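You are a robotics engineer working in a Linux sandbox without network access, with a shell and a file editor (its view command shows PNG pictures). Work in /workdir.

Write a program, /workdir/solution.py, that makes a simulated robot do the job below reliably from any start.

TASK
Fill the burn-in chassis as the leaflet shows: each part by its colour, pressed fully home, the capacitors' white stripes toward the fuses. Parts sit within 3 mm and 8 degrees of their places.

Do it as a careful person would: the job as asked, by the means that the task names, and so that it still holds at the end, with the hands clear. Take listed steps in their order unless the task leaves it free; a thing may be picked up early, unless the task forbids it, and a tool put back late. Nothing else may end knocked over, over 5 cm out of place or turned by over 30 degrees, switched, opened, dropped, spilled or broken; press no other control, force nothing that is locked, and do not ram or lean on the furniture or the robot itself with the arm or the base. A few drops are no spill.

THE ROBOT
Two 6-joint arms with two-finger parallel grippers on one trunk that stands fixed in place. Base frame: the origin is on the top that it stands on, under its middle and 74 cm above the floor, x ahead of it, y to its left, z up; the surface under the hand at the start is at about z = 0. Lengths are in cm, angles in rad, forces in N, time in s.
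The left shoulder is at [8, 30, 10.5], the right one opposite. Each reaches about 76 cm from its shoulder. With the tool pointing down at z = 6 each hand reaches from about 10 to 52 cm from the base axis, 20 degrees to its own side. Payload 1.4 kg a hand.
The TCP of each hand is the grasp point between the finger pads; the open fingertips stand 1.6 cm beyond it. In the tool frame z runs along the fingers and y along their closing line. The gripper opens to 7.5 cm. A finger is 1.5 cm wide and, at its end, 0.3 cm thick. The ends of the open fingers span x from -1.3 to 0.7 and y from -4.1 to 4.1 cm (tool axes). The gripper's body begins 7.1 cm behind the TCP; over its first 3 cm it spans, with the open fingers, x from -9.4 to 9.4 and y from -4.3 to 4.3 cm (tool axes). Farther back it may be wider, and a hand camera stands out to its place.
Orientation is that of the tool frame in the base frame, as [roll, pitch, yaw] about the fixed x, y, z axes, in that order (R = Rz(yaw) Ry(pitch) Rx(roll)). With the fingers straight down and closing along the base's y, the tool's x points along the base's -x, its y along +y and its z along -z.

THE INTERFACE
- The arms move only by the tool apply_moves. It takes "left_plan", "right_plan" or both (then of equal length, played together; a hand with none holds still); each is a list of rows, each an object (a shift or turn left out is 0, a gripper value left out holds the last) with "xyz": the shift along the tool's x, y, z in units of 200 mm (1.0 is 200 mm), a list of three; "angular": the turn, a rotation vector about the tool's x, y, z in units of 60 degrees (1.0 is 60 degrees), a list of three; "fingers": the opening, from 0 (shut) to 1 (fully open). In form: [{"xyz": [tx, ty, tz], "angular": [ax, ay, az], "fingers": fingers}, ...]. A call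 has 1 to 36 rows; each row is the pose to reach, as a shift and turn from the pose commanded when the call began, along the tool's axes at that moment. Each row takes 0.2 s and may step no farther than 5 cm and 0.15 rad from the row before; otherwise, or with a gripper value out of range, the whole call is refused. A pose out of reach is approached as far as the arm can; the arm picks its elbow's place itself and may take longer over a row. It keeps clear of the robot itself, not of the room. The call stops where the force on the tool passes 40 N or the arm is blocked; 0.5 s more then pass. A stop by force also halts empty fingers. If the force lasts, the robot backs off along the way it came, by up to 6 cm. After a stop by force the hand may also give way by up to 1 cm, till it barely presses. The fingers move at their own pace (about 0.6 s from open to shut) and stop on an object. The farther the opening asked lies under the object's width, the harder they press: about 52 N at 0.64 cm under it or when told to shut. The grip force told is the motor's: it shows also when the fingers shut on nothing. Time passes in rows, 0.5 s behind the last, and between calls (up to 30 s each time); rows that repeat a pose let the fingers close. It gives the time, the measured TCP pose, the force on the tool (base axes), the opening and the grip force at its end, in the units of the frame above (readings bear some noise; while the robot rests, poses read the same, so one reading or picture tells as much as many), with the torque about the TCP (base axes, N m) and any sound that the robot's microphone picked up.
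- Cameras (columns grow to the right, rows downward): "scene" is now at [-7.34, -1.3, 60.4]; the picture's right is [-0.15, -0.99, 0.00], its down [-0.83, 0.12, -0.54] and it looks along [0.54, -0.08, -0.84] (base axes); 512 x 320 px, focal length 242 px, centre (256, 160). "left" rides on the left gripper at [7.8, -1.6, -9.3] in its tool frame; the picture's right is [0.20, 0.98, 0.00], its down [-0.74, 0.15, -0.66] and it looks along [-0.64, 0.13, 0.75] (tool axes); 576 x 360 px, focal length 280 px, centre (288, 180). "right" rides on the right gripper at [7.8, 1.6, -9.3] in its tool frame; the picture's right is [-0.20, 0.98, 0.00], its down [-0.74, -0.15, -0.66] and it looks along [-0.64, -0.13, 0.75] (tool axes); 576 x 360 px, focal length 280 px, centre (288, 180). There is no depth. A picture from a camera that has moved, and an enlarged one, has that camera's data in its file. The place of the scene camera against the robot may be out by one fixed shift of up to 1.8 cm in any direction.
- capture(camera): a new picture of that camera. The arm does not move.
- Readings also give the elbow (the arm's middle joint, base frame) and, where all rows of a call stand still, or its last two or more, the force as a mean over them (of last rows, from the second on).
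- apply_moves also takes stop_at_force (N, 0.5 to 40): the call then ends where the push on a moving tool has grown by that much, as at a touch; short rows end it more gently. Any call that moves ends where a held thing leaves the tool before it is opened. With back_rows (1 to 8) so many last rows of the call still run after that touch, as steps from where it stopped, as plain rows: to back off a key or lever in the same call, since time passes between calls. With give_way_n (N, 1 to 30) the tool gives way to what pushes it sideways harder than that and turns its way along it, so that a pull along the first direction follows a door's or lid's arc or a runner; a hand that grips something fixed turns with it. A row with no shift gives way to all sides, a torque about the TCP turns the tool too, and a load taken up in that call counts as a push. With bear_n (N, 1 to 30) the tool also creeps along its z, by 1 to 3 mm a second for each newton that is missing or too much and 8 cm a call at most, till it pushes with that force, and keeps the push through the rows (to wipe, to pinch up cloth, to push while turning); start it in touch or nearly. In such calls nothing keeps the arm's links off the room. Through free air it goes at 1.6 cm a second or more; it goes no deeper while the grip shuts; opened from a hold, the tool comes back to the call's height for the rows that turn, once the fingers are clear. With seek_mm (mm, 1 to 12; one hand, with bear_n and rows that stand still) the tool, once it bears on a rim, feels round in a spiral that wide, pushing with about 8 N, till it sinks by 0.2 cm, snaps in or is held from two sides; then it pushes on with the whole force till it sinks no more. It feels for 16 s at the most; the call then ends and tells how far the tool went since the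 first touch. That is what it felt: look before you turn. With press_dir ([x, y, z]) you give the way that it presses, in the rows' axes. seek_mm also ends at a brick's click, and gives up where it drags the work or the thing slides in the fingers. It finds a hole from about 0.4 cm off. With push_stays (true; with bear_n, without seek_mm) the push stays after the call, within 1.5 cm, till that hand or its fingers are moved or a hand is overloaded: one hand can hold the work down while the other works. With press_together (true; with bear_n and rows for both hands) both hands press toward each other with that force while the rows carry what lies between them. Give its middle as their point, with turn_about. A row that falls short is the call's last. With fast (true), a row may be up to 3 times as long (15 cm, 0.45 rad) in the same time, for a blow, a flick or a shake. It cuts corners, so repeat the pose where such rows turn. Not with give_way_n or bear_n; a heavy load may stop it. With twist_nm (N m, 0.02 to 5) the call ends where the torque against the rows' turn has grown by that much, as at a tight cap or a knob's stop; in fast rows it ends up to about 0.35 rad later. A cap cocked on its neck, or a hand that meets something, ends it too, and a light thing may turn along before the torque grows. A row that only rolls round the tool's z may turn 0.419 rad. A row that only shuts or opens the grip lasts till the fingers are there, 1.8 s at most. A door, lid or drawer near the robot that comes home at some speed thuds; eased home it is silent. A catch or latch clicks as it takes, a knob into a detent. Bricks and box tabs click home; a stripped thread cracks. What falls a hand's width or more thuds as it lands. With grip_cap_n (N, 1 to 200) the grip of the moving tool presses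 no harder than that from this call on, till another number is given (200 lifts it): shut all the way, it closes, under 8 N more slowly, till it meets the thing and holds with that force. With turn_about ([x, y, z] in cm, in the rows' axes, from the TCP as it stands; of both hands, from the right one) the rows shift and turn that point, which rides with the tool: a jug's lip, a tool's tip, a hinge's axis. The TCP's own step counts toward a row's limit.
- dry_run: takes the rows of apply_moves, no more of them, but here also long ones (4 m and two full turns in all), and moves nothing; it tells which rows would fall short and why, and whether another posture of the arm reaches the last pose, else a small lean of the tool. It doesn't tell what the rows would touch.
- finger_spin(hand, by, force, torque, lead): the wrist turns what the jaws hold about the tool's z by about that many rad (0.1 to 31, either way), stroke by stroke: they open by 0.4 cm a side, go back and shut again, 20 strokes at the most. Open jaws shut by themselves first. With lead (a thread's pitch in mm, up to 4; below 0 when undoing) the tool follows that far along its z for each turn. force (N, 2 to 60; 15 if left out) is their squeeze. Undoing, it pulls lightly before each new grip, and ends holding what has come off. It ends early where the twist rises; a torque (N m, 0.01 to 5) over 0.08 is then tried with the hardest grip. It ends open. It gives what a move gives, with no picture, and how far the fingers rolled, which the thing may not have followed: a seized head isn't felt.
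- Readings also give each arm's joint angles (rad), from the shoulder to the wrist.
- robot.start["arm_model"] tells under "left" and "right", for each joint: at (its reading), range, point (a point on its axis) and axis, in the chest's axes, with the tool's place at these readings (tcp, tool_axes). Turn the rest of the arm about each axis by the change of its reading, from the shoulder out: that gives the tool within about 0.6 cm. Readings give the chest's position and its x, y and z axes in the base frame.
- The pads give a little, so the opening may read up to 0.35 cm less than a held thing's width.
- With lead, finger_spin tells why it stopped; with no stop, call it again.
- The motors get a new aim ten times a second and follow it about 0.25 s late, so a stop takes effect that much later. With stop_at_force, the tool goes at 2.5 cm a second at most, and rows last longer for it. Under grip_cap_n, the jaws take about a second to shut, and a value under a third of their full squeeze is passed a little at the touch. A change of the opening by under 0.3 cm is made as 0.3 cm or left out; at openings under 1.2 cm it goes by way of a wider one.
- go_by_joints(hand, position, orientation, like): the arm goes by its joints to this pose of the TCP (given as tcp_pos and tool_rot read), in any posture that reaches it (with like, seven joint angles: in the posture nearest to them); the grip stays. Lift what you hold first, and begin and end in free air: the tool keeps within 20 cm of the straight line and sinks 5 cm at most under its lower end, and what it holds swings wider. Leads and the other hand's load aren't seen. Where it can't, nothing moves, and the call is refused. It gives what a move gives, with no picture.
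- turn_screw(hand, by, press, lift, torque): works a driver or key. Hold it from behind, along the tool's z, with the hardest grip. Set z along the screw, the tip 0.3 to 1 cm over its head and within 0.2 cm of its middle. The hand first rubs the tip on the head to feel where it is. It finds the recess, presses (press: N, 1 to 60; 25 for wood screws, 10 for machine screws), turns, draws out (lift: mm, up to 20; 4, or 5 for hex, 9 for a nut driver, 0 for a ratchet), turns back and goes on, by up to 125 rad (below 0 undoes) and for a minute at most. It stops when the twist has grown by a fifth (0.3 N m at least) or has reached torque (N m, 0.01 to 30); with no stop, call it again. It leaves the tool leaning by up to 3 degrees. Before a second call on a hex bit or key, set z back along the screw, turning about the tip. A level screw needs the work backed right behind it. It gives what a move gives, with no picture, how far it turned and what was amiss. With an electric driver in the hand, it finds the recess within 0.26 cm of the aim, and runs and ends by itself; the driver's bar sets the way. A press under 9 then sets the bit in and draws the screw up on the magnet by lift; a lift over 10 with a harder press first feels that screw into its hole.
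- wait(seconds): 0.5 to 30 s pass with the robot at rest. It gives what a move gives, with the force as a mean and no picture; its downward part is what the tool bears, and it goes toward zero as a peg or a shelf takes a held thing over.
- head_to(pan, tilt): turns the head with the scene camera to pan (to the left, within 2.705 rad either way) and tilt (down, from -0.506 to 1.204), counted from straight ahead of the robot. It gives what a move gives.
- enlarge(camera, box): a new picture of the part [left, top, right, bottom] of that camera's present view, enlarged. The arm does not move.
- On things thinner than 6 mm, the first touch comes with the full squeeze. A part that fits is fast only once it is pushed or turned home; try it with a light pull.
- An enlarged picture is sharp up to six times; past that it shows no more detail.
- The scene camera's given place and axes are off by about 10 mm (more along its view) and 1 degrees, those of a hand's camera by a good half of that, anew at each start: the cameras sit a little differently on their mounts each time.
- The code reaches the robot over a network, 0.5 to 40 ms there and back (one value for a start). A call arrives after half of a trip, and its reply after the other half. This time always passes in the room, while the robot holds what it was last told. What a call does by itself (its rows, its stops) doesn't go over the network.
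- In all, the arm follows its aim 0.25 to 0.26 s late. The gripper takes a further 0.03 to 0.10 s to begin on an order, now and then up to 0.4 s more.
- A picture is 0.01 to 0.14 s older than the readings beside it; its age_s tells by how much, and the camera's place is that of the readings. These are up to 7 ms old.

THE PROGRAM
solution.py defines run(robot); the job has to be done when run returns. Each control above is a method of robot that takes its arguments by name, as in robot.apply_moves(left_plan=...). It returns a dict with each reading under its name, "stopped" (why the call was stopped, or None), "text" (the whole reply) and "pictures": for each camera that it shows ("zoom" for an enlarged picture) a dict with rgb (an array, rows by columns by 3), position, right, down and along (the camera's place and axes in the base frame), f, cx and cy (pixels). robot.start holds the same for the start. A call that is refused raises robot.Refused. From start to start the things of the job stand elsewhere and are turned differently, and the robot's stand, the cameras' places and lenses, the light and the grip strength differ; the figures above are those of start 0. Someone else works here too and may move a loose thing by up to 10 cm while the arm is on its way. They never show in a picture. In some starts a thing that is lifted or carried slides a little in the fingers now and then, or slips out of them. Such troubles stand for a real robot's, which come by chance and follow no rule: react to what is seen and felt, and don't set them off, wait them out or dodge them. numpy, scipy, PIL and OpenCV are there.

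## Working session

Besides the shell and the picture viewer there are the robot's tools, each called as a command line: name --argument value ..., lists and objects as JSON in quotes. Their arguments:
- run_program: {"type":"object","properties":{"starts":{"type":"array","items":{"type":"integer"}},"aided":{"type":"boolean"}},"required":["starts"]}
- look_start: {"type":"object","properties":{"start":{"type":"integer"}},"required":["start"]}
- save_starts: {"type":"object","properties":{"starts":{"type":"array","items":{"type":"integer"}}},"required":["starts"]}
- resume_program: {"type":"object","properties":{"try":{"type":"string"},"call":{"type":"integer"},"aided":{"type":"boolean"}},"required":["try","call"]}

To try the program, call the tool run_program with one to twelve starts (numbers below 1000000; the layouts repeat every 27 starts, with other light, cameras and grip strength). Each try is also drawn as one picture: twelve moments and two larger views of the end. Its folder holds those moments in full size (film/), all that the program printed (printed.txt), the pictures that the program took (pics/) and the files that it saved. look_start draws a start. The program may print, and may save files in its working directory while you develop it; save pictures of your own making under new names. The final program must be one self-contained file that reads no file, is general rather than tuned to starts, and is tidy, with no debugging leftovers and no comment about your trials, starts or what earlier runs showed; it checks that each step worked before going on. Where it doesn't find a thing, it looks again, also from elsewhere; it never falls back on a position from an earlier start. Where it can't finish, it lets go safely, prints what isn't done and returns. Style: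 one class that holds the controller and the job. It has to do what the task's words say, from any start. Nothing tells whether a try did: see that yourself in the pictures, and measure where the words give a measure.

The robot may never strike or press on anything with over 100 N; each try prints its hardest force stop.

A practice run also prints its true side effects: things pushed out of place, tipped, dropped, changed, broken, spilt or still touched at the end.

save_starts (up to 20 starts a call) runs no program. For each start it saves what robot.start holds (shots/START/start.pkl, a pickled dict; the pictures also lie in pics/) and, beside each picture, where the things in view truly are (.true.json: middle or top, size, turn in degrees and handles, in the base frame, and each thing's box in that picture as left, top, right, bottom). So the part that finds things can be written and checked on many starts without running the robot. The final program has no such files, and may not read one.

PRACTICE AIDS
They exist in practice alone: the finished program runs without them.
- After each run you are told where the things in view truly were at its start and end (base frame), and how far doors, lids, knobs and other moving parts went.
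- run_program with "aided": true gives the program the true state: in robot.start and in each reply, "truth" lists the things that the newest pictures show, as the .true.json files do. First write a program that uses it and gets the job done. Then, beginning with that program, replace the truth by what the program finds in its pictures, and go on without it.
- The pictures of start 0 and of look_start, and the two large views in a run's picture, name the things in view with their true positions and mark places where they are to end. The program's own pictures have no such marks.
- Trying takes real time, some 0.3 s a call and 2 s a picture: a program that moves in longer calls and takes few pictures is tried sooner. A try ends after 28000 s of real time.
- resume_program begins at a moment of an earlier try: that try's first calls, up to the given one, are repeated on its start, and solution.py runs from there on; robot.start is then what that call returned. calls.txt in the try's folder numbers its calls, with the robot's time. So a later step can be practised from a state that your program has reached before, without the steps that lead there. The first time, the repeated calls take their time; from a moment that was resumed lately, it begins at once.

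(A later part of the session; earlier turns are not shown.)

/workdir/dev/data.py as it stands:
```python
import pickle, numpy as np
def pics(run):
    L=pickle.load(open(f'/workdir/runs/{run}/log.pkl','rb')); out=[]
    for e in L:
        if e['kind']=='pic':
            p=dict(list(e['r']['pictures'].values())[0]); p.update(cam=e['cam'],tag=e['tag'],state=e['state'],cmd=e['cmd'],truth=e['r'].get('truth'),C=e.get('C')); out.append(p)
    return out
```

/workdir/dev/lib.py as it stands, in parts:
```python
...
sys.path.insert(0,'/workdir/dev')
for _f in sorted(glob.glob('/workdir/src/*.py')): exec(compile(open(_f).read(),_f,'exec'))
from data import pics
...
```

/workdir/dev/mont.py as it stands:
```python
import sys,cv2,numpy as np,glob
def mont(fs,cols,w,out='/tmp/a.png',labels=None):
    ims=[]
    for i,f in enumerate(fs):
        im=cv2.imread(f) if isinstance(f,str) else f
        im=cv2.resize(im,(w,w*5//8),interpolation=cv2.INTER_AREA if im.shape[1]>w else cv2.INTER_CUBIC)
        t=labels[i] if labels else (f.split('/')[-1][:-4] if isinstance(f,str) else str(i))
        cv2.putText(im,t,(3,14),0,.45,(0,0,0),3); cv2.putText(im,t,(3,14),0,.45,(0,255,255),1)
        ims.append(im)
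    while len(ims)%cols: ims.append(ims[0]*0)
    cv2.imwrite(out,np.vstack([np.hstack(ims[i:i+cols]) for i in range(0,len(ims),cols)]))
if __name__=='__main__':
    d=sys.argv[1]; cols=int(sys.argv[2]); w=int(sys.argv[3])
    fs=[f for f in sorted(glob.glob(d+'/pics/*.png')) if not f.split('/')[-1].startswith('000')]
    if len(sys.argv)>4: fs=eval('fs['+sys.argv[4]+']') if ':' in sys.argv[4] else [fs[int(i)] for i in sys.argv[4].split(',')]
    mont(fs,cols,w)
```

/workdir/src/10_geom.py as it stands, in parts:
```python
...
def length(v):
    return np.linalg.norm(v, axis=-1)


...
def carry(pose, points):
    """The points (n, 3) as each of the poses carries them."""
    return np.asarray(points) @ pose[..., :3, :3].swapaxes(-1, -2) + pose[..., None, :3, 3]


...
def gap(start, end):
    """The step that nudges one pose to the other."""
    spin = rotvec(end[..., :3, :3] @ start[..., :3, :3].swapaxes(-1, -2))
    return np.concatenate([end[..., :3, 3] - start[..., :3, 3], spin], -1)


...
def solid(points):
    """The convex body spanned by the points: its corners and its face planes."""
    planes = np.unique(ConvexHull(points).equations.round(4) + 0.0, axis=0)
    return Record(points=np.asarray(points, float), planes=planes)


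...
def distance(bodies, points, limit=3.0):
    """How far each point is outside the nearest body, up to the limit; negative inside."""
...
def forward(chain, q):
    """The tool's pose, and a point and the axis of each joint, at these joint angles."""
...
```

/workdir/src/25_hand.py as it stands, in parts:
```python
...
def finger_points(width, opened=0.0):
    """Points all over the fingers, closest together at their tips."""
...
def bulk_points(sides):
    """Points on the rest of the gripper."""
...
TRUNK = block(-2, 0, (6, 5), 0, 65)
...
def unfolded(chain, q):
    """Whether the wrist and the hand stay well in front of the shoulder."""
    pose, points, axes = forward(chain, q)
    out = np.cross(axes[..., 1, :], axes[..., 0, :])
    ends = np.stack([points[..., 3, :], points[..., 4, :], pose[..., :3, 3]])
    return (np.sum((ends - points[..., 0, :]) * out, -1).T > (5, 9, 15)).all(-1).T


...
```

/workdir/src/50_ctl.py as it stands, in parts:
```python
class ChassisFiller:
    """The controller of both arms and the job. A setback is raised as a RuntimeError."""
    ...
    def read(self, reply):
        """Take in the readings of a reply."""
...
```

run_program --starts '[0,1,5,7,9,13,19,24]' --aided true

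```text
start 0: the program ran to its end; ended at 10 s after 70 calls; force stops 0; side effects: none; picture: runs/022_start0/film.png
truly, at the start (base frame, cm): blue plug-in capacitor middle [41.9, 12.6, 2.1], turned 155.0 degrees; brown plug-in capacitor middle [42.6, 25.7, 2.1], turned 135.0 degrees; brown plug-in capacitor middle [43.1, -26.2, 2.1], turned 7.0 degrees; blue plug-in capacitor middle [43.0, -36.1, 2.1], turned 147.0 degrees; orange plug-in relay middle [38.5, 13.0, 3.6], turned -90.0 degrees; orange plug-in relay middle [51.0, 20.1, 2.1], turned -89.0 degrees; orange plug-in relay middle [38.5, -25.0, 3.6], turned -90.0 degrees; red shorting link middle [53.5, -37.7, 1.2], turned 73.0 degrees; red shorting link middle [30.5, -31.5, 3.1], turned -90.0 degrees; yellow blade fuse middle [30.5, -25.0, 3.1], turned -90.0 degrees; blue blade fuse middle [32.0, 9.8, 2.0], turned -179.0 degrees; yellow blade fuse middle [31.3, 26.7, 1.3], turned -123.0 degrees; blue blade fuse middle [26.9, 21.0, 1.3], turned 152.0 degrees; burn-in chassis middle [37.5, -6.0, 2.5], turned -90.0 degrees; burn-in kit board middle [36.5, -6.0, 1.3], turned -90.0 degrees; burn-in leaflet middle [63.5, -13.0, 13.3], turned -90.0 degrees
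truly, at the end (base frame, cm): blue plug-in capacitor middle [41.9, 12.6, 2.1], turned 155.0 degrees; brown plug-in capacitor middle [42.6, 25.7, 2.1], turned 135.0 degrees; brown plug-in capacitor middle [43.1, -26.2, 2.1], turned 7.0 degrees; blue plug-in capacitor middle [43.0, -36.1, 2.1], turned 147.0 degrees; orange plug-in relay middle [38.5, 13.0, 3.6], turned -90.0 degrees; orange plug-in relay middle [51.0, 20.1, 2.1], turned -89.0 degrees; orange plug-in relay middle [38.5, -25.0, 3.6], turned -90.0 degrees; red shorting link middle [53.5, -37.7, 1.2], turned 73.0 degrees; red shorting link middle [30.5, -31.5, 3.1], turned -90.0 degrees; yellow blade fuse middle [30.5, -25.0, 3.1], turned -90.0 degrees; blue blade fuse middle [32.0, 9.8, 2.0], turned -179.0 degrees; yellow blade fuse middle [31.3, 26.7, 1.3], turned -123.0 degrees; blue blade fuse middle [26.9, 21.0, 1.3], turned 152.0 degrees; burn-in chassis middle [37.5, -6.0, 2.5], turned -90.0 degrees; burn-in kit board middle [36.5, -6.0, 1.3], turned -90.0 degrees

start 1: the program ran to its end; ended at 10 s after 12 calls; force stops 0; side effects: none; picture: runs/022_start1/film.png
truly, at the start (base frame, cm): blue plug-in capacitor middle [42.1, 3.1, 2.1], turned 7.0 degrees; brown plug-in capacitor middle [42.4, 10.4, 2.1], turned -159.0 degrees; brown plug-in capacitor middle [46.1, -31.8, 2.0], turned 100.0 degrees; blue plug-in capacitor middle [46.5, -41.0, 4.2], turned -90.0 degrees; orange plug-in relay middle [54.4, 6.5, 1.3], turned 12.0 degrees; orange plug-in relay middle [39.9, 14.8, 2.1], turned -167.0 degrees; orange plug-in relay middle [38.5, -35.0, 3.6], turned -90.0 degrees; red shorting link middle [52.6, -53.1, 1.1], turned -114.0 degrees; red shorting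 link middle [35.8, -45.5, 1.4], turned 13.0 degrees; yellow blade fuse middle [30.5, -35.0, 3.1], turned -90.0 degrees; blue blade fuse middle [30.5, 3.0, 3.1], turned -90.0 degrees; yellow blade fuse middle [25.4, 12.8, 1.3], turned -145.0 degrees; blue blade fuse middle [18.7, -2.2, 0.8], turned 171.0 degrees; burn-in chassis middle [37.5, -16.0, 2.5], turned -90.0 degrees; burn-in kit board middle [36.5, -16.0, 1.3], turned -90.0 degrees; burn-in leaflet middle [63.5, -23.0, 13.3], turned -90.0 degrees
truly, at the end (base frame, cm): blue plug-in capacitor middle [42.1, 3.1, 2.1], turned 7.0 degrees; brown plug-in capacitor middle [42.4, 10.4, 2.1], turned -159.0 degrees; brown plug-in capacitor middle [46.1, -31.8, 2.0], turned 100.0 degrees; blue plug-in capacitor middle [46.5, -41.0, 4.2], turned -90.0 degrees; orange plug-in relay middle [54.4, 6.5, 1.3], turned 12.0 degrees; orange plug-in relay middle [39.9, 14.8, 2.1], turned -167.0 degrees; orange plug-in relay middle [38.5, -35.0, 3.6], turned -90.0 degrees; red shorting link middle [52.6, -53.1, 1.1], turned -114.0 degrees; red shorting link middle [35.8, -45.5, 1.4], turned 13.0 degrees; yellow blade fuse middle [30.5, -35.0, 3.1], turned -90.0 degrees; blue blade fuse middle [30.5, 3.0, 3.1], turned -90.0 degrees; yellow blade fuse middle [25.4, 12.8, 1.3], turned -145.0 degrees; blue blade fuse middle [18.7, -2.2, 0.8], turned 171.0 degrees

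start 5: the program ran to its end; ended at 10 s after 12 calls; force stops 0; side effects: none; picture: runs/022_start5/film.png
truly, at the start (base frame, cm): blue plug-in capacitor middle [50.3, -0.9, 2.1], turned -117.0 degrees; brown plug-in capacitor middle [51.6, 7.0, 2.1], turned -156.0 degrees; brown plug-in capacitor middle [49.9, -35.0, 2.0], turned 170.0 degrees; blue plug-in capacitor middle [41.4, -39.7, 2.0], turned -176.0 degrees; orange plug-in relay middle [38.5, 3.0, 3.6], turned -90.0 degrees; orange plug-in relay middle [38.4, 14.8, 2.1], turned -143.0 degrees; orange plug-in relay middle [38.5, -35.0, 3.6], turned -90.0 degrees; red shorting link middle [46.2, -49.0, 1.4], turned -55.0 degrees; red shorting link middle [34.8, -39.6, 1.4], turned 73.0 degrees; yellow blade fuse middle [30.5, -35.0, 3.1], turned -90.0 degrees; blue blade fuse middle [30.5, 3.0, 3.1], turned -90.0 degrees; yellow blade fuse middle [30.0, 16.8, 1.3], turned -106.0 degrees; blue blade fuse middle [20.0, 3.6, 1.1], turned -145.0 degrees; burn-in chassis middle [37.5, -16.0, 2.5], turned -90.0 degrees; burn-in kit board middle [36.5, -16.0, 1.3], turned -90.0 degrees; burn-in leaflet middle [63.5, -23.0, 13.3], turned -90.0 degrees
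truly, at the end (base frame, cm): blue plug-in capacitor middle [50.3, -0.9, 2.1], turned -117.0 degrees; brown plug-in capacitor middle [51.6, 7.0, 2.1], turned -156.0 degrees; brown plug-in capacitor middle [49.9, -35.0, 2.0], turned 170.0 degrees; blue plug-in capacitor middle [41.4, -39.7, 2.0], turned -176.0 degrees; orange plug-in relay middle [38.5, 3.0, 3.6], turned -90.0 degrees; orange plug-in relay middle [38.4, 14.8, 2.1], turned -143.0 degrees; orange plug-in relay middle [38.5, -35.0, 3.6], turned -90.0 degrees; red shorting link middle [46.2, -49.0, 1.4], turned -55.0 degrees; red shorting link middle [34.8, -39.6, 1.4], turned 73.0 degrees; yellow blade fuse middle [30.5, -35.0, 3.1], turned -90.0 degrees; blue blade fuse middle [30.5, 3.0, 3.1], turned -90.0 degrees; yellow blade fuse middle [30.0, 16.8, 1.3], turned -106.0 degrees; blue blade fuse middle [20.0, 3.6, 1.1], turned -145.0 degrees

start 7: the program ran to its end; ended at 10 s after 12 calls; force stops 0; side effects: none; picture: runs/022_start7/film.png
truly, at the start (base frame, cm): blue plug-in capacitor middle [55.3, 11.4, 1.2], turned 50.0 degrees; brown plug-in capacitor middle [41.8, 18.3, 2.1], turned 35.0 degrees; brown plug-in capacitor middle [49.3, -32.9, 2.0], turned -91.0 degrees; blue plug-in capacitor middle [46.0, -51.7, 1.3], turned -65.0 degrees; orange plug-in relay middle [35.1, 8.8, 2.1], turned 177.0 degrees; orange plug-in relay middle [45.7, 19.9, 2.1], turned 35.0 degrees; orange plug-in relay middle [35.0, -29.7, 2.1], turned 4.0 degrees; red shorting link middle [39.4, -41.4, 1.4], turned 12.0 degrees; red shorting link middle [30.5, -36.5, 3.1], turned -90.0 degrees; yellow blade fuse middle [30.5, -30.0, 3.1], turned -90.0 degrees; blue blade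 fuse middle [30.5, 8.0, 3.1], turned -90.0 degrees; yellow blade fuse middle [29.0, 15.8, 3.2], turned 0.0 degrees; blue blade fuse middle [22.8, 11.9, 1.3], turned -104.0 degrees; burn-in chassis middle [37.5, -11.0, 2.5], turned -90.0 degrees; burn-in kit board middle [36.5, -11.0, 1.3], turned -90.0 degrees; burn-in leaflet middle [64.0, -19.2, 13.3], turned -89.0 degrees
truly, at the end (base frame, cm): blue plug-in capacitor middle [55.3, 11.4, 1.2], turned 50.0 degrees; brown plug-in capacitor middle [41.8, 18.3, 2.1], turned 35.0 degrees; brown plug-in capacitor middle [49.3, -32.9, 2.0], turned -91.0 degrees; blue plug-in capacitor middle [46.0, -51.7, 1.3], turned -65.0 degrees; orange plug-in relay middle [35.1, 8.8, 2.1], turned 177.0 degrees; orange plug-in relay middle [45.7, 19.9, 2.1], turned 35.0 degrees; orange plug-in relay middle [35.0, -29.7, 2.1], turned 4.0 degrees; red shorting link middle [39.4, -41.4, 1.4], turned 12.0 degrees; red shorting link middle [30.5, -36.5, 3.1], turned -90.0 degrees; yellow blade fuse middle [30.5, -30.0, 3.1], turned -90.0 degrees; blue blade fuse middle [30.5, 8.0, 3.1], turned -90.0 degrees; yellow blade fuse middle [29.0, 15.8, 3.2], turned 0.0 degrees; blue blade fuse middle [22.8, 11.9, 1.3], turned -104.0 degrees

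start 9: the program ran to its end; ended at 10 s after 12 calls; force stops 0; side effects: none; picture: runs/022_start9/film.png
truly, at the start (base frame, cm): blue plug-in capacitor middle [49.6, 4.4, 2.0], turned 174.0 degrees; brown plug-in capacitor middle [49.9, 9.7, 2.0], turned -24.0 degrees; brown plug-in capacitor middle [42.6, -37.7, 2.1], turned 178.0 degrees; blue plug-in capacitor middle [49.5, -38.8, 2.0], turned 23.0 degrees; orange plug-in relay middle [38.5, 3.0, 3.6], turned -90.0 degrees; orange plug-in relay middle [50.3, 17.1, 2.1], turned -41.0 degrees; orange plug-in relay middle [38.5, -35.0, 3.6], turned -90.0 degrees; red shorting link middle [49.9, -47.2, 1.4], turned -53.0 degrees; red shorting link middle [37.5, -48.8, 1.4], turned -152.0 degrees; yellow blade fuse middle [30.5, -35.0, 3.1], turned -90.0 degrees; blue blade fuse middle [28.7, 4.3, 3.2], turned 0.0 degrees; yellow blade fuse middle [27.7, 17.6, 1.3], turned 157.0 degrees; blue blade fuse middle [19.2, 9.1, 0.8], turned -62.0 degrees; burn-in chassis middle [37.5, -16.0, 2.5], turned -90.0 degrees; burn-in kit board middle [36.5, -16.0, 1.3], turned -90.0 degrees; burn-in leaflet middle [63.9, -23.5, 13.3], turned -90.0 degrees
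truly, at the end (base frame, cm): blue plug-in capacitor middle [49.6, 4.4, 2.0], turned 174.0 degrees; brown plug-in capacitor middle [49.9, 9.7, 2.0], turned -24.0 degrees; brown plug-in capacitor middle [42.6, -37.7, 2.1], turned 178.0 degrees; blue plug-in capacitor middle [49.5, -38.8, 2.0], turned 23.0 degrees; orange plug-in relay middle [38.5, 3.0, 3.6], turned -90.0 degrees; orange plug-in relay middle [50.3, 17.1, 2.1], turned -41.0 degrees; orange plug-in relay middle [38.5, -35.0, 3.6], turned -90.0 degrees; red shorting link middle [49.9, -47.2, 1.4], turned -53.0 degrees; red shorting link middle [37.5, -48.8, 1.4], turned -152.0 degrees; yellow blade fuse middle [30.5, -35.0, 3.1], turned -90.0 degrees; blue blade fuse middle [28.7, 4.3, 3.2], turned 0.0 degrees; yellow blade fuse middle [27.7, 17.6, 1.3], turned 157.0 degrees; blue blade fuse middle [19.2, 9.1, 0.8], turned -62.0 degrees

start 13: the program ran to its end; ended at 11 s after 70 calls; force stops 0; side effects: none; picture: runs/022_start13/film.png
truly, at the start (base frame, cm): blue plug-in capacitor middle [55.2, 12.8, 1.3], turned 104.0 degrees; brown plug-in capacitor middle [50.6, 28.3, 2.1], turned 151.0 degrees; brown plug-in capacitor middle [49.6, -14.6, 2.1], turned 107.0 degrees; blue plug-in capacitor middle [41.6, -27.3, 2.0], turned 133.0 degrees; orange plug-in relay middle [50.3, 6.7, 2.1], turned -103.0 degrees; orange plug-in relay middle [43.3, 26.7, 2.1], turned -32.0 degrees; orange plug-in relay middle [38.5, -25.0, 3.6], turned -90.0 degrees; red shorting link middle [39.7, -36.6, 1.4], turned 12.0 degrees; red shorting link middle [30.5, -31.5, 3.1], turned -90.0 degrees; yellow blade fuse middle [30.5, -25.0, 3.1], turned -90.0 degrees; blue blade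 fuse middle [30.5, 13.0, 3.1], turned -90.0 degrees; yellow blade fuse middle [27.0, 19.1, 1.3], turned -143.0 degrees; blue blade fuse middle [21.7, 10.2, 1.3], turned 120.0 degrees; burn-in chassis middle [37.5, -6.0, 2.5], turned -90.0 degrees; burn-in kit board middle [36.5, -6.0, 1.3], turned -90.0 degrees; burn-in leaflet middle [63.5, -13.0, 13.3], turned -90.0 degrees
truly, at the end (base frame, cm): blue plug-in capacitor middle [55.2, 12.8, 1.3], turned 104.0 degrees; brown plug-in capacitor middle [50.6, 28.3, 2.1], turned 151.0 degrees; brown plug-in capacitor middle [49.6, -14.6, 2.1], turned 107.0 degrees; blue plug-in capacitor middle [41.6, -27.3, 2.0], turned 133.0 degrees; orange plug-in relay middle [50.3, 6.7, 2.1], turned -103.0 degrees; orange plug-in relay middle [43.3, 26.7, 2.1], turned -32.0 degrees; orange plug-in relay middle [38.5, -25.0, 3.6], turned -90.0 degrees; red shorting link middle [39.7, -36.6, 1.4], turned 12.0 degrees; red shorting link middle [30.5, -31.5, 3.1], turned -90.0 degrees; yellow blade fuse middle [30.5, -25.0, 3.1], turned -90.0 degrees; blue blade fuse middle [30.5, 13.0, 3.1], turned -90.0 degrees; yellow blade fuse middle [27.0, 19.1, 1.3], turned -143.0 degrees; blue blade fuse middle [21.7, 10.2, 1.3], turned 120.0 degrees; burn-in chassis middle [37.5, -6.0, 2.5], turned -90.0 degrees; burn-in kit board middle [36.5, -6.0, 1.3], turned -90.0 degrees

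start 19: the program ran to its end; ended at 10 s after 12 calls; force stops 0; side effects: none; picture: runs/022_start19/film.png
truly, at the start (base frame, cm): blue plug-in capacitor middle [51.1, 4.8, 2.0], turned -74.0 degrees; brown plug-in capacitor middle [38.5, 9.2, 4.2], turned 34.0 degrees; brown plug-in capacitor middle [50.2, -34.0, 2.4], turned 0.0 degrees; blue plug-in capacitor middle [43.4, -48.7, 2.1], turned -156.0 degrees; orange plug-in relay middle [49.7, -3.8, 2.1], turned -167.0 degrees; orange plug-in relay middle [37.5, 16.7, 2.1], turned -48.0 degrees; orange plug-in relay middle [41.8, -34.5, 2.1], turned 0.0 degrees; red shorting link middle [35.3, -33.0, 1.4], turned 176.0 degrees; red shorting link middle [30.5, -41.5, 3.1], turned -90.0 degrees; yellow blade fuse middle [30.5, -35.0, 3.1], turned -90.0 degrees; blue blade fuse middle [26.9, 6.4, 1.3], turned -15.0 degrees; yellow blade fuse middle [22.9, 10.8, 1.3], turned -111.0 degrees; blue blade fuse middle [19.1, -2.0, 0.8], turned 137.0 degrees; burn-in chassis middle [37.5, -16.0, 2.5], turned -90.0 degrees; burn-in kit board middle [36.5, -16.0, 1.3], turned -90.0 degrees; burn-in leaflet middle [63.5, -23.0, 13.3], turned -90.0 degrees
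truly, at the end (base frame, cm): blue plug-in capacitor middle [51.1, 4.8, 2.0], turned -74.0 degrees; brown plug-in capacitor middle [38.5, 9.2, 4.2], turned 34.0 degrees; brown plug-in capacitor middle [50.2, -34.0, 2.4], turned 0.0 degrees; blue plug-in capacitor middle [43.4, -48.7, 2.1], turned -156.0 degrees; orange plug-in relay middle [49.7, -3.8, 2.1], turned -167.0 degrees; orange plug-in relay middle [37.5, 16.7, 2.1], turned -48.0 degrees; orange plug-in relay middle [41.8, -34.5, 2.1], turned 0.0 degrees; red shorting link middle [35.3, -33.0, 1.4], turned 176.0 degrees; red shorting link middle [30.5, -41.5, 3.1], turned -90.0 degrees; yellow blade fuse middle [30.5, -35.0, 3.1], turned -90.0 degrees; blue blade fuse middle [26.9, 6.4, 1.3], turned -15.0 degrees; yellow blade fuse middle [22.9, 10.8, 1.3], turned -111.0 degrees; blue blade fuse middle [19.1, -2.0, 0.8], turned 137.0 degrees

start 24: the program ran to its end; ended at 10 s after 12 calls; force stops 0; side effects: none; picture: runs/022_start24/film.png
truly, at the start (base frame, cm): blue plug-in capacitor middle [46.5, 3.0, 4.2], turned -90.0 degrees; brown plug-in capacitor middle [41.0, 14.1, 2.1], turned 178.0 degrees; brown plug-in capacitor middle [53.2, -32.6, 1.9], turned -180.0 degrees; blue plug-in capacitor middle [49.7, -42.4, 2.0], turned 156.0 degrees; orange plug-in relay middle [55.5, 6.4, 1.3], turned 78.0 degrees; orange plug-in relay middle [51.1, 8.0, 2.1], turned 11.0 degrees; orange plug-in relay middle [42.8, -34.0, 2.1], turned -1.0 degrees; red shorting link middle [37.6, -46.0, 1.4], turned 142.0 degrees; red shorting link middle [30.5, -41.5, 3.1], turned -90.0 degrees; yellow blade fuse middle [30.5, -35.0, 3.1], turned -90.0 degrees; blue blade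 fuse middle [30.4, 6.3, 2.0], turned -1.0 degrees; yellow blade fuse middle [31.3, 14.0, 1.3], turned -178.0 degrees; blue blade fuse middle [11.9, 5.6, 0.5], turned 102.0 degrees
truly, at the end (base frame, cm): blue plug-in capacitor middle [46.5, 3.0, 4.2], turned -90.0 degrees; brown plug-in capacitor middle [41.0, 14.1, 2.1], turned 178.0 degrees; brown plug-in capacitor middle [53.2, -32.6, 1.9], turned -180.0 degrees; blue plug-in capacitor middle [49.7, -42.4, 2.0], turned 156.0 degrees; orange plug-in relay middle [55.5, 6.4, 1.3], turned 78.0 degrees; orange plug-in relay middle [51.1, 8.0, 2.1], turned 11.0 degrees; orange plug-in relay middle [42.8, -34.0, 2.1], turned -1.0 degrees; red shorting link middle [37.6, -46.0, 1.4], turned 142.0 degrees; red shorting link middle [30.5, -41.5, 3.1], turned -90.0 degrees; yellow blade fuse middle [30.5, -35.0, 3.1], turned -90.0 degrees; blue blade fuse middle [30.4, 6.3, 2.0], turned -1.0 degrees; yellow blade fuse middle [31.3, 14.0, 1.3], turned -178.0 degrees; blue blade fuse middle [11.9, 5.6, 0.5], turned 102.0 degrees
```

```bash
cd /workdir
for s in 0 1 5 7 9 13 19 24; do echo $s; cut -c1-160 runs/022_start$s/out.txt | tail -n 3; done; python3 - <<'E'
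import pickle,numpy as np
np.set_printoptions(suppress=True,precision=2,linewidth=200)
for s in(0,13):
    D=pickle.load(open(f'/workdir/runs/022_start{s}/d.pkl','rb'))
    for h,q,t in D[:8]: print(h,q[-1],t[:330].replace('\n',' | '))
E
```

```text
0
[  11    9.7] orororrereblbrbrblyeblyebl [ 15.95 -28.     0.    15.99  14.3    0.  ]
1
        ~~~~~~~~~~~~~~~~~~~~~~~~~~~~~~~~~~~~~~~~^^^
IndexError: list index out of range

5
        ~~~~~~~~~~~~~~~~~~~~~~~~~~~~~~~~~~~~~~~~^^^
IndexError: list index out of range

7
        ~~~~~~~~~~~~~~~~~~~~~~~~~~~~~~~~~~~~~~~~^^^
IndexError: list index out of range

9
        ~~~~~~~~~~~~~~~~~~~~~~~~~~~~~~~~~~~~~~~~^^^
IndexError: list index out of range

13
[  11    9.6] orororrereblbrbrblyeblyebl [ 16.29 -28.18   0.    16.62  14.12   0.  ]
19
        ~~~~~~~~~~~~~~~~~~~~~~~~~~~~~~~~~~~~~~~~^^^
IndexError: list index out of range

24
        ~~~~~~~~~~~~~~~~~~~~~~~~~~~~~~~~~~~~~~~~^^^
IndexError: list index out of range

left [ 0.01 -1.26  0.77 -0.1   0.96  2.  ] every row is in reach
right [ 0.51 -1.92  1.45 -0.82  0.   -1.92] right hand would fall short: row 32, 33, 34, 35, 36 (row 32: joint 4 at its end (1 is at the shoulder); short by 0.9 cm and 3.665 rad; another posture of the arm reaches the last pose)
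left [-0.39 -0.77  0.99 -1.93 -0.46  0.07] every row is in reach
right [ 0.25  1.26  1.57 -0.56 -0.57  0.72] right hand would fall short: row 25, 26, 27, 28, 29, 30, 31, 32, 33, 34, 35, 36 (row 25: the arm would meet the robot's body; short by 1.0 cm and 0.052 rad; no clear posture reaches the last pose from here)
left [-0.36 -1.39  0.99  0.1  -0.1  -1.78] every row is in reach
right [ 0.71 -0.91  0.97 -1.18  0.82  0.88] every row is in reach
left [-0.11 -0.39  1.57 -2.26 -1.15 -1.12] every row is in reach
right [ 0.85 -0.43  0.37 -0.93  0.79 -0.58] every row is in reach
left [ 0.03 -1.52  1.29 -1.29  0.68  1.71] every row is in reach
right [ 1.16 -1.2   1.02 -0.45 -0.97  1.96] every row is in reach
left [-0.46 -1.13  1.5  -1.48 -1.05 -0.85] every row is in reach
right [ 1.49 -0.67  1.44 -2.62 -1.14  0.4 ] right hand would fall short: row 32, 34, 35, 36 (row 32: the arm would meet the robot's body; short by 2.9 cm and 5.236 rad; no clear posture reaches the last pose from here; it does with the tool turned by [-0.122, -0.227, 0.052] rad about the base axes)
left [-0.1  -0.5   0.99 -0.82 -0.57  1.44] every row is in reach
right [-0.17  1.12  1.59 -0.36  0.95 -1.88] right hand would fall short: row 19, 20, 21, 22, 23, 24, 25, 26, 27, 28, 29, 30, 31, 32, 33, 34, 35, 36 (row 19: the arm would meet the robot's body; short by 0.8 cm and 0.122 rad; no clear posture reaches the last pose from here)
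left [-1.65 -0.11  0.55 -0.96 -0.13  0.92] every row is in reach
right [ 1.34  1.41  1.49 -0.49  0.07 -2.02] right hand would fall short: row 23, 27, 28, 29, 30, 31, 32, 33, 34, 35, 36 (row 23: the arm would meet the robot's body; short by 1.0 cm and 4.712 rad; no clear posture reaches the last pose from here)
```

```bash
cd /workdir && cat > /tmp/x.py <<'E'
exec(open('/workdir/dev/lib.py').read())
for s in (0,13):
    j=pickle.load(open(f'runs/022_start{s}/pre.pkl','rb'))
    for a in j['arms']: print(a.name,a.chain.low,a.chain.high,a.q,a.aim)
st=pickle.load(open('shots/0/start.pkl','rb'))
for h in('left','right'): m=st['arm_model'][h]; print(np.array(m['range']).ravel(),np.array(m['at'])); print(np.array(m['axis']).ravel()); print(np.array(m['point']).ravel())
E
python3 /tmp/x.py
```

```text
Traceback (most recent call last):
  File "/tmp/x.py", line 1, in <module>
    exec(open('/workdir/dev/lib.py').read())
    ~~~~^^^^^^^^^^^^^^^^^^^^^^^^^^^^^^^^^^^^
  File "<string>", line 3, in <module>
  File "/workdir/src/55_cal.py", line 4
    def camera(self, eye):
IndentationError: unexpected indent
```

```bash
cd /workdir && python3 - <<'E'
s=open('dev/lib.py').read()
s=s.replace("for _f in sorted(glob.glob('/workdir/src/*.py')): exec(compile(open(_f).read(),_f,'exec'))","open('/tmp/all.py','w').write(''.join(open(_f).read() for _f in sorted(glob.glob('/workdir/src/*.py')))); exec(compile(open('/tmp/all.py').read(),'/tmp/all.py','exec'))")
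s+='''def load(path,robot=None):
    j=ChassisFiller.__new__(ChassisFiller); j.__dict__.update(pickle.load(open('/workdir/runs/'+path,'rb'))); j.robot=robot; return j
'''
open('dev/lib.py','w').write(s)
E
python3 /tmp/x.py
```

```text
left [-3.01 -1.98 -1.3  -2.92 -1.54 -2.04] [2.59 1.62 1.72 0.16 1.54 2.08] [ 0.11 -0.69  0.4  -0.08  0.04  0.11] [ 0.11 -0.68  0.41 -0.1   0.04  0.11]
right [-2.59 -1.99 -1.25 -2.96 -1.54 -2.07] [3.01 1.61 1.77 0.11 1.54 2.05] [-1.3  -0.52  0.37 -0.06  0.02  0.03] [-1.31 -0.55  0.4  -0.09  0.02  0.02]
left [-3.01 -1.97 -1.3  -2.91 -1.54 -2.04] [2.59 1.62 1.71 0.16 1.54 2.07] [ 0.1  -0.68  0.39 -0.08  0.03  0.1 ] [ 0.11 -0.68  0.4  -0.09  0.04  0.11]
right [-2.59 -1.99 -1.25 -2.96 -1.54 -2.07] [3.01 1.61 1.77 0.11 1.54 2.04] [-1.3  -0.53  0.39 -0.07  0.02 -0.03] [-1.31 -0.55  0.4  -0.08  0.02 -0.02]
[-2.58  3.02 -1.54  2.06  0.    0.    0.03  3.05 -1.54  1.54  0.03  3.11 -2.06  2.06] [0.01 0.44 0.   1.33 1.38 1.56 0.02]
[ 0.    0.   -1.    0.01  1.    0.    0.    0.    0.    0.01  1.    0.    0.01  1.    0.    1.   -0.01 -0.01  0.01  0.01  1.  ]
[ 6.   30.   -4.09  8.   29.98  0.    8.   29.98  0.   19.28 29.89 23.87 44.49 29.7  24.86 48.37 29.67 17.42 44.38 29.66 13.93]
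[-2.58  3.02 -1.54  2.06  0.    0.    0.03  3.05 -1.54  1.54  0.03  3.11 -2.06  2.06] [0.01 0.45 0.   1.28 1.43 1.56 0.01]
[ 0.    0.    1.   -0.01  1.    0.    0.    0.    0.   -0.01  1.    0.   -0.01  1.    0.   -1.   -0.01  0.02 -0.02  0.01 -1.  ]
[  6.   -30.    -4.09   8.   -29.98   0.     8.   -29.98   0.    19.55 -29.87  23.74  44.7  -29.63  25.62  48.5  -29.6   18.15  44.48 -29.6   14.7 ]
```

```bash
cd /workdir && ls runs/021_start16; sed -n 60,80p runs/021_start16/calls.txt | cut -c1-260; cat > /tmp/x.py <<'E'
exec(open('/workdir/dev/lib.py').read())
import re
j=load('022_start0/pre.pkl')
for s in(0,13):
    D=pickle.load(open(f'/workdir/runs/022_start{s}/d.pkl','rb'))
    for h,q,t in D:
        a=j.arms[h=='right']; m=re.search(r'\(row (\d+): ([^;]*)',t)
        P=forward(a.chain,np.r_[[a.aim],q])[0]; ang=length(gap(P[0],P[1:])[:,3:])
        if m:
            i=int(m.group(1))-1; X=forward(a.chain,q[i])
            print(h,q[i],'ang %.1f'%ang[:i+1].max(),m.group(2)[:36],'tcp',X[0][:3,3],'z',X[0][:3,2],'elb',X[1][2],unfolded(a.chain,q[i:i+1]))
E
python3 /tmp/x.py
```

```text
calls.txt
d.pkl
film
film.png
out.txt
pics
printed.txt
solution.py
60 66.1 s apply_moves
61 68.4 s apply_moves
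62 68.4 s enlarge
63 71.0 s apply_moves
64 71.0 s enlarge
65 75.0 s apply_moves
66 75.0 s capture
67 82.4 s apply_moves
68 82.4 s capture
69 90.7 s apply_moves
70 93.4 s apply_moves
71 93.4 s capture
72 97.4 s apply_moves
73 97.4 s capture
74 101.1 s apply_moves
75 101.9 s go_by_joints
right [ 0.31 -1.77  1.33 -0.74  0.   -1.71] ang 3.1 joint 4 at its end (1 is at the shou tcp [ 26.98 -27.7   20.33] z [ 0.87  0.28 -0.4 ] elb [-16.38 -37.36  17.16] [False]
right [-0.22  0.71  1.21 -0.42 -0.39  0.51] ang 1.7 the arm would meet the robot's body tcp [  5.02 -21.24  -0.41] z [-0.82  0.57 -0.04] elb [ 31.6  -35.52  21.01] [False]
right [ 0.13  0.09  1.04 -0.1  -0.21  1.03] ang 1.2 the arm would meet the robot's body tcp [ 11.91 -21.91   1.68] z [-0.87  0.09 -0.48] elb [ 21.49 -27.8   33.08] [False]
right [ 0.63  0.14  1.05 -0.06 -0.81 -1.06] ang 2.7 the arm would meet the robot's body tcp [  6.21 -18.02   3.02] z [-0.94  0.21 -0.28] elb [ 19.38 -20.08  32.44] [False]
right [ 0.32 -0.79  1.   -0.08  0.32 -1.54] ang 3.1 joint 6 at its end (1 is at the shou tcp [ 22.95 -34.09  10.48] z [-0.04 -0.34 -0.94] elb [ -0.4  -32.18  35.4 ] [False]
left [-0.31 -1.03  1.33 -0.28 -0.55  1.15] ang 1.6 the arm would meet the robot's body tcp [18.45 38.6   6.46] z [ 0.14  0.5  -0.85] elb [-6.13 34.04 32.38] [False]
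left [ 0.1   1.08  1.27 -0.66  0.81 -0.17] ang 2.3 the arm would meet the robot's body tcp [ 0.93 16.9  -0.23] z [-0.62 -0.78  0.09] elb [34.24 32.51 11.74] [False]
left [-1.03 -0.78  1.36 -0.42 -1.03  2.  ] ang 3.1 joint 6 at its end (1 is at the shou tcp [27.46 25.68  9.82] z [ 0.7   0.51 -0.51] elb [ 2.55 35.82 35.4 ] [False]
left [-0.96 -1.28  1.03 -0.02 -0.35 -0.3 ] ang 0.6 the arm would meet the robot's body tcp [14.44 25.56 11.5 ] z [ 0.42  0.   -0.91] elb [-3.99 44.46 28.23] [False]
right [-0.07 -0.24  1.14 -0.16 -0.33  0.06] ang 1.5 the arm would meet the robot's body tcp [ 11.95 -24.68   4.18] z [-0.63  0.36 -0.68] elb [ 13.56 -30.46  36.29] [False]
right [ 1.18 -0.65  1.33 -2.34 -1.01  0.35] ang 3.1 the arm would meet the robot's body tcp [ 4.49  6.01 19.25] z [-0.58  0.81  0.04] elb [  4.75 -33.02  36.36] [ True]
right [-0.71  0.33  1.03 -0.23  0.51 -1.  ] ang 2.3 the arm would meet the robot's body tcp [  5.13 -44.08  -1.02] z [-0.93  0.14 -0.35] elb [ 21.86 -43.27  29.12] [False]
right [ 0.39  0.7   1.09 -0.34  0.05 -1.3 ] ang 3.1 the arm would meet the robot's body tcp [  6.63 -35.25  -4.86] z [-0.9  -0.43 -0.1 ] elb [ 30.13 -19.91  21.12] [False]
left [-0.24  0.21  1.07 -0.15 -0.44 -0.68] ang 1.5 the arm would meet the robot's body tcp [10.23 33.54  0.74] z [-0.7   0.61 -0.38] elb [23.49 25.63 31.45] [False]
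right [ 0.17  1.11  1.27 -0.53 -0.23 -1.61] ang 3.1 the arm would meet the robot's body tcp [ -5.76 -32.6   -0.79] z [-0.95  0.06  0.29] elb [ 33.92 -24.91  10.68] [False]
right [-0.05  0.38  1.08 -0.24  0.05  0.11] ang 1.8 the arm would meet the robot's body tcp [  7.88 -30.31  -0.17] z [-0.95 -0.01 -0.32] elb [ 27.51 -30.84  28.24] [False]
right [ 0.1   0.43  0.97 -0.04 -0.07  0.21] ang 1.9 the arm would meet the robot's body tcp [  9.88 -27.46   2.5 ] z [-0.98 -0.04 -0.19] elb [ 28.15 -27.49  27.35] [False]
left [-0.2  -1.07  0.97 -0.09 -0.63 -0.24] ang 0.6 the arm would meet the robot's body tcp [18.72 36.46 13.43] z [ 0.26  0.55 -0.79] elb [-7.25 32.78 31.85] [False]
right [ 0.94 -0.83  0.58 -0.05 -0.64 -0.88] ang 3.1 joint 4 at its end (1 is at the shou tcp [11.69 -9.83 20.31] z [-0.35  0.52 -0.77] elb [  1.48 -36.22  35.05] [ True]
left [-0.76 -0.7   1.04 -0.03  0.01 -0.55] ang 0.7 the arm would meet the robot's body tcp [10.3  22.31  6.95] z [-0.23  0.2  -0.95] elb [ 2.49 33.36 35.99] [False]
right [-0.07 -0.35  1.07 -0.25 -0.64 -0.25] ang 1.6 the arm would meet the robot's body tcp [ 17.52 -21.6    4.73] z [-0.34  0.62 -0.71] elb [ 10.59 -30.29  36.76] [False]
right [ 0.1   0.43  1.11 -0.23 -0.34  0.28] ang 1.7 the arm would meet the robot's body tcp [  7.21 -23.06   1.06] z [-0.95  0.23 -0.22] elb [ 28.18 -27.59  27.34] [False]
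left [-0.54  0.62  0.85  0.02 -0.08  0.6 ] ang 2.2 the arm would meet the robot's body tcp [11.92 30.86  0.24] z [-0.8   0.59 -0.07] elb [27.35 16.91 23.33] [False]
right [ 1.57 -0.54  0.97 -1.09  0.86  0.85] ang 1.9 the arm would meet the robot's body tcp [16.19  3.63  9.77] z [ 0.75  0.4  -0.52] elb [  5.98 -30.33  36.79] [ True]
right [ 0.9  -1.63  0.85 -0.28  0.42 -1.42] ang 3.1 joint 4 at its end (1 is at the shou tcp [ 21.66 -27.38  28.46] z [ 0.81  0.37 -0.46] elb [ -7.77 -47.7   20.52] [False]
right [ 0.79 -1.11  1.62 -2.08 -0.05 -1.28] ang 3.1 joint 4 at its end (1 is at the shou tcp [31.46 -8.85 19.03] z [ 0.66  0.75 -0.02] elb [ -3.9  -40.06  31.41] [ True]
left [ 0.12 -0.78  1.   -0.02  0.05  0.91] ang 0.9 the arm would meet the robot's body tcp [15.85 33.82  7.67] z [-0.21 -0.07 -0.98] elb [-0.69 29.23 35.41] [False]
left [-0.75  0.24  1.02 -0.38 -0.1   0.06] ang 1.5 the arm would meet the robot's body tcp [11.47 27.35 -4.4 ] z [-0.49  0.61 -0.63] elb [19.5  17.15 30.97] [False]
right [ 0.22 -0.38  1.18 -0.02  0.73  0.97] ang 1.3 the arm would meet the robot's body tcp [ 12.77 -37.01   6.39] z [-0.37 -0.77 -0.52] elb [  9.79 -29.1   36.82] [False]
```

```bash
cd /workdir && cat > /tmp/x.py <<'E'
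exec(open('/workdir/dev/lib.py').read())
import re
j=load('022_start0/pre.pkl'); ok=[]; bad=[]
def seg(P,a,b):
    t=np.clip(((P-a)@(b-a))/((b-a)@(b-a)),0,1); return length(P-a-t[:,None]*(b-a)).min()
for s in(0,13):
    D=pickle.load(open(f'/workdir/runs/022_start{s}/d.pkl','rb'))
    for h,q,t in D:
        a=j.arms[h=='right']; m=re.search(r'\(row (\d+): ([^;]*)',t); n=int(m.group(1))-1 if m else 36
        P=forward(a.chain,np.r_[[a.aim],q])[0]; ang=length(gap(P[0],P[1:])[:,3:])
        for i in range(min(n+1,36)):
            if ang[:i+1].max()>3: break
            T,pts,_=forward(a.chain,q[i]); H=carry(T,np.r_[finger_points(7.5),bulk_points([a.side])]); W=np.linspace(pts[3],pts[4],3)
            d=[seg(H,pts[0]*[1,1,0],pts[0]*[1,1,0]+[0,0,10]),seg(H,pts[1],pts[2]),seg(H,pts[2],pts[3]),seg(W,pts[1],pts[2]),distance([solid(TRUNK)],H,20).min(),distance([solid(TRUNK)],np.linspace(pts[2],pts[4],9),20).min()]
            (bad if i==n else ok).append(d)
ok=np.array(ok); print(len(ok)); print(np.percentile(ok,[0,.3,1,3],axis=0)); print(np.array(bad))
E
python3 /tmp/x.py
```

```text
2539
[[ 0.85  0.92  1.11  9.87 -2.85 -0.8 ]
 [ 2.04  2.68  1.14 11.96 -1.44  5.94]
 [ 3.98  3.78  1.2  13.97  1.02  9.43]
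 [ 7.    5.5   1.39 17.08  4.39 12.22]]
[[ 0.91  7.78  2.6  19.49 12.18 20.  ]
 [ 5.96  7.04  2.89 21.78 11.86 20.  ]
 [ 4.13  1.81  1.18 21.3   6.44 15.38]
 [ 6.71  5.7   2.04 15.46 16.28 20.  ]
 [ 1.95  5.16  2.21 17.8   8.1  20.  ]
 [ 5.3   0.45  2.49 20.73 11.41 14.85]
 [ 3.85  2.74  2.81 20.17 15.28 20.  ]
 [ 7.57 10.67  2.2  22.12 20.   20.  ]
 [ 3.37  4.29  2.44 20.97 14.67 20.  ]
 [ 3.53  1.66  3.21 21.41 19.18 20.  ]
 [ 2.47  3.82  2.95 22.68 16.18 20.  ]
 [ 4.73  2.27  1.9  22.25 17.29 20.  ]
 [ 5.4   4.25  3.03 20.75  9.91 14.66]
 [ 5.69  3.01  1.9  21.55 12.81 20.  ]
 [ 2.22  6.08  2.76 21.   13.35 20.  ]
 [ 2.6   7.02  2.79 23.54 12.45 20.  ]
 [25.67 21.82  1.23 22.84 -3.39  1.85]
 [ 6.46  4.5   3.02 21.33 19.37 20.  ]
 [ 5.15  4.02  3.18 21.59 11.35 15.5 ]
 [ 2.79  1.28  1.18 17.98 16.94 20.  ]]
```

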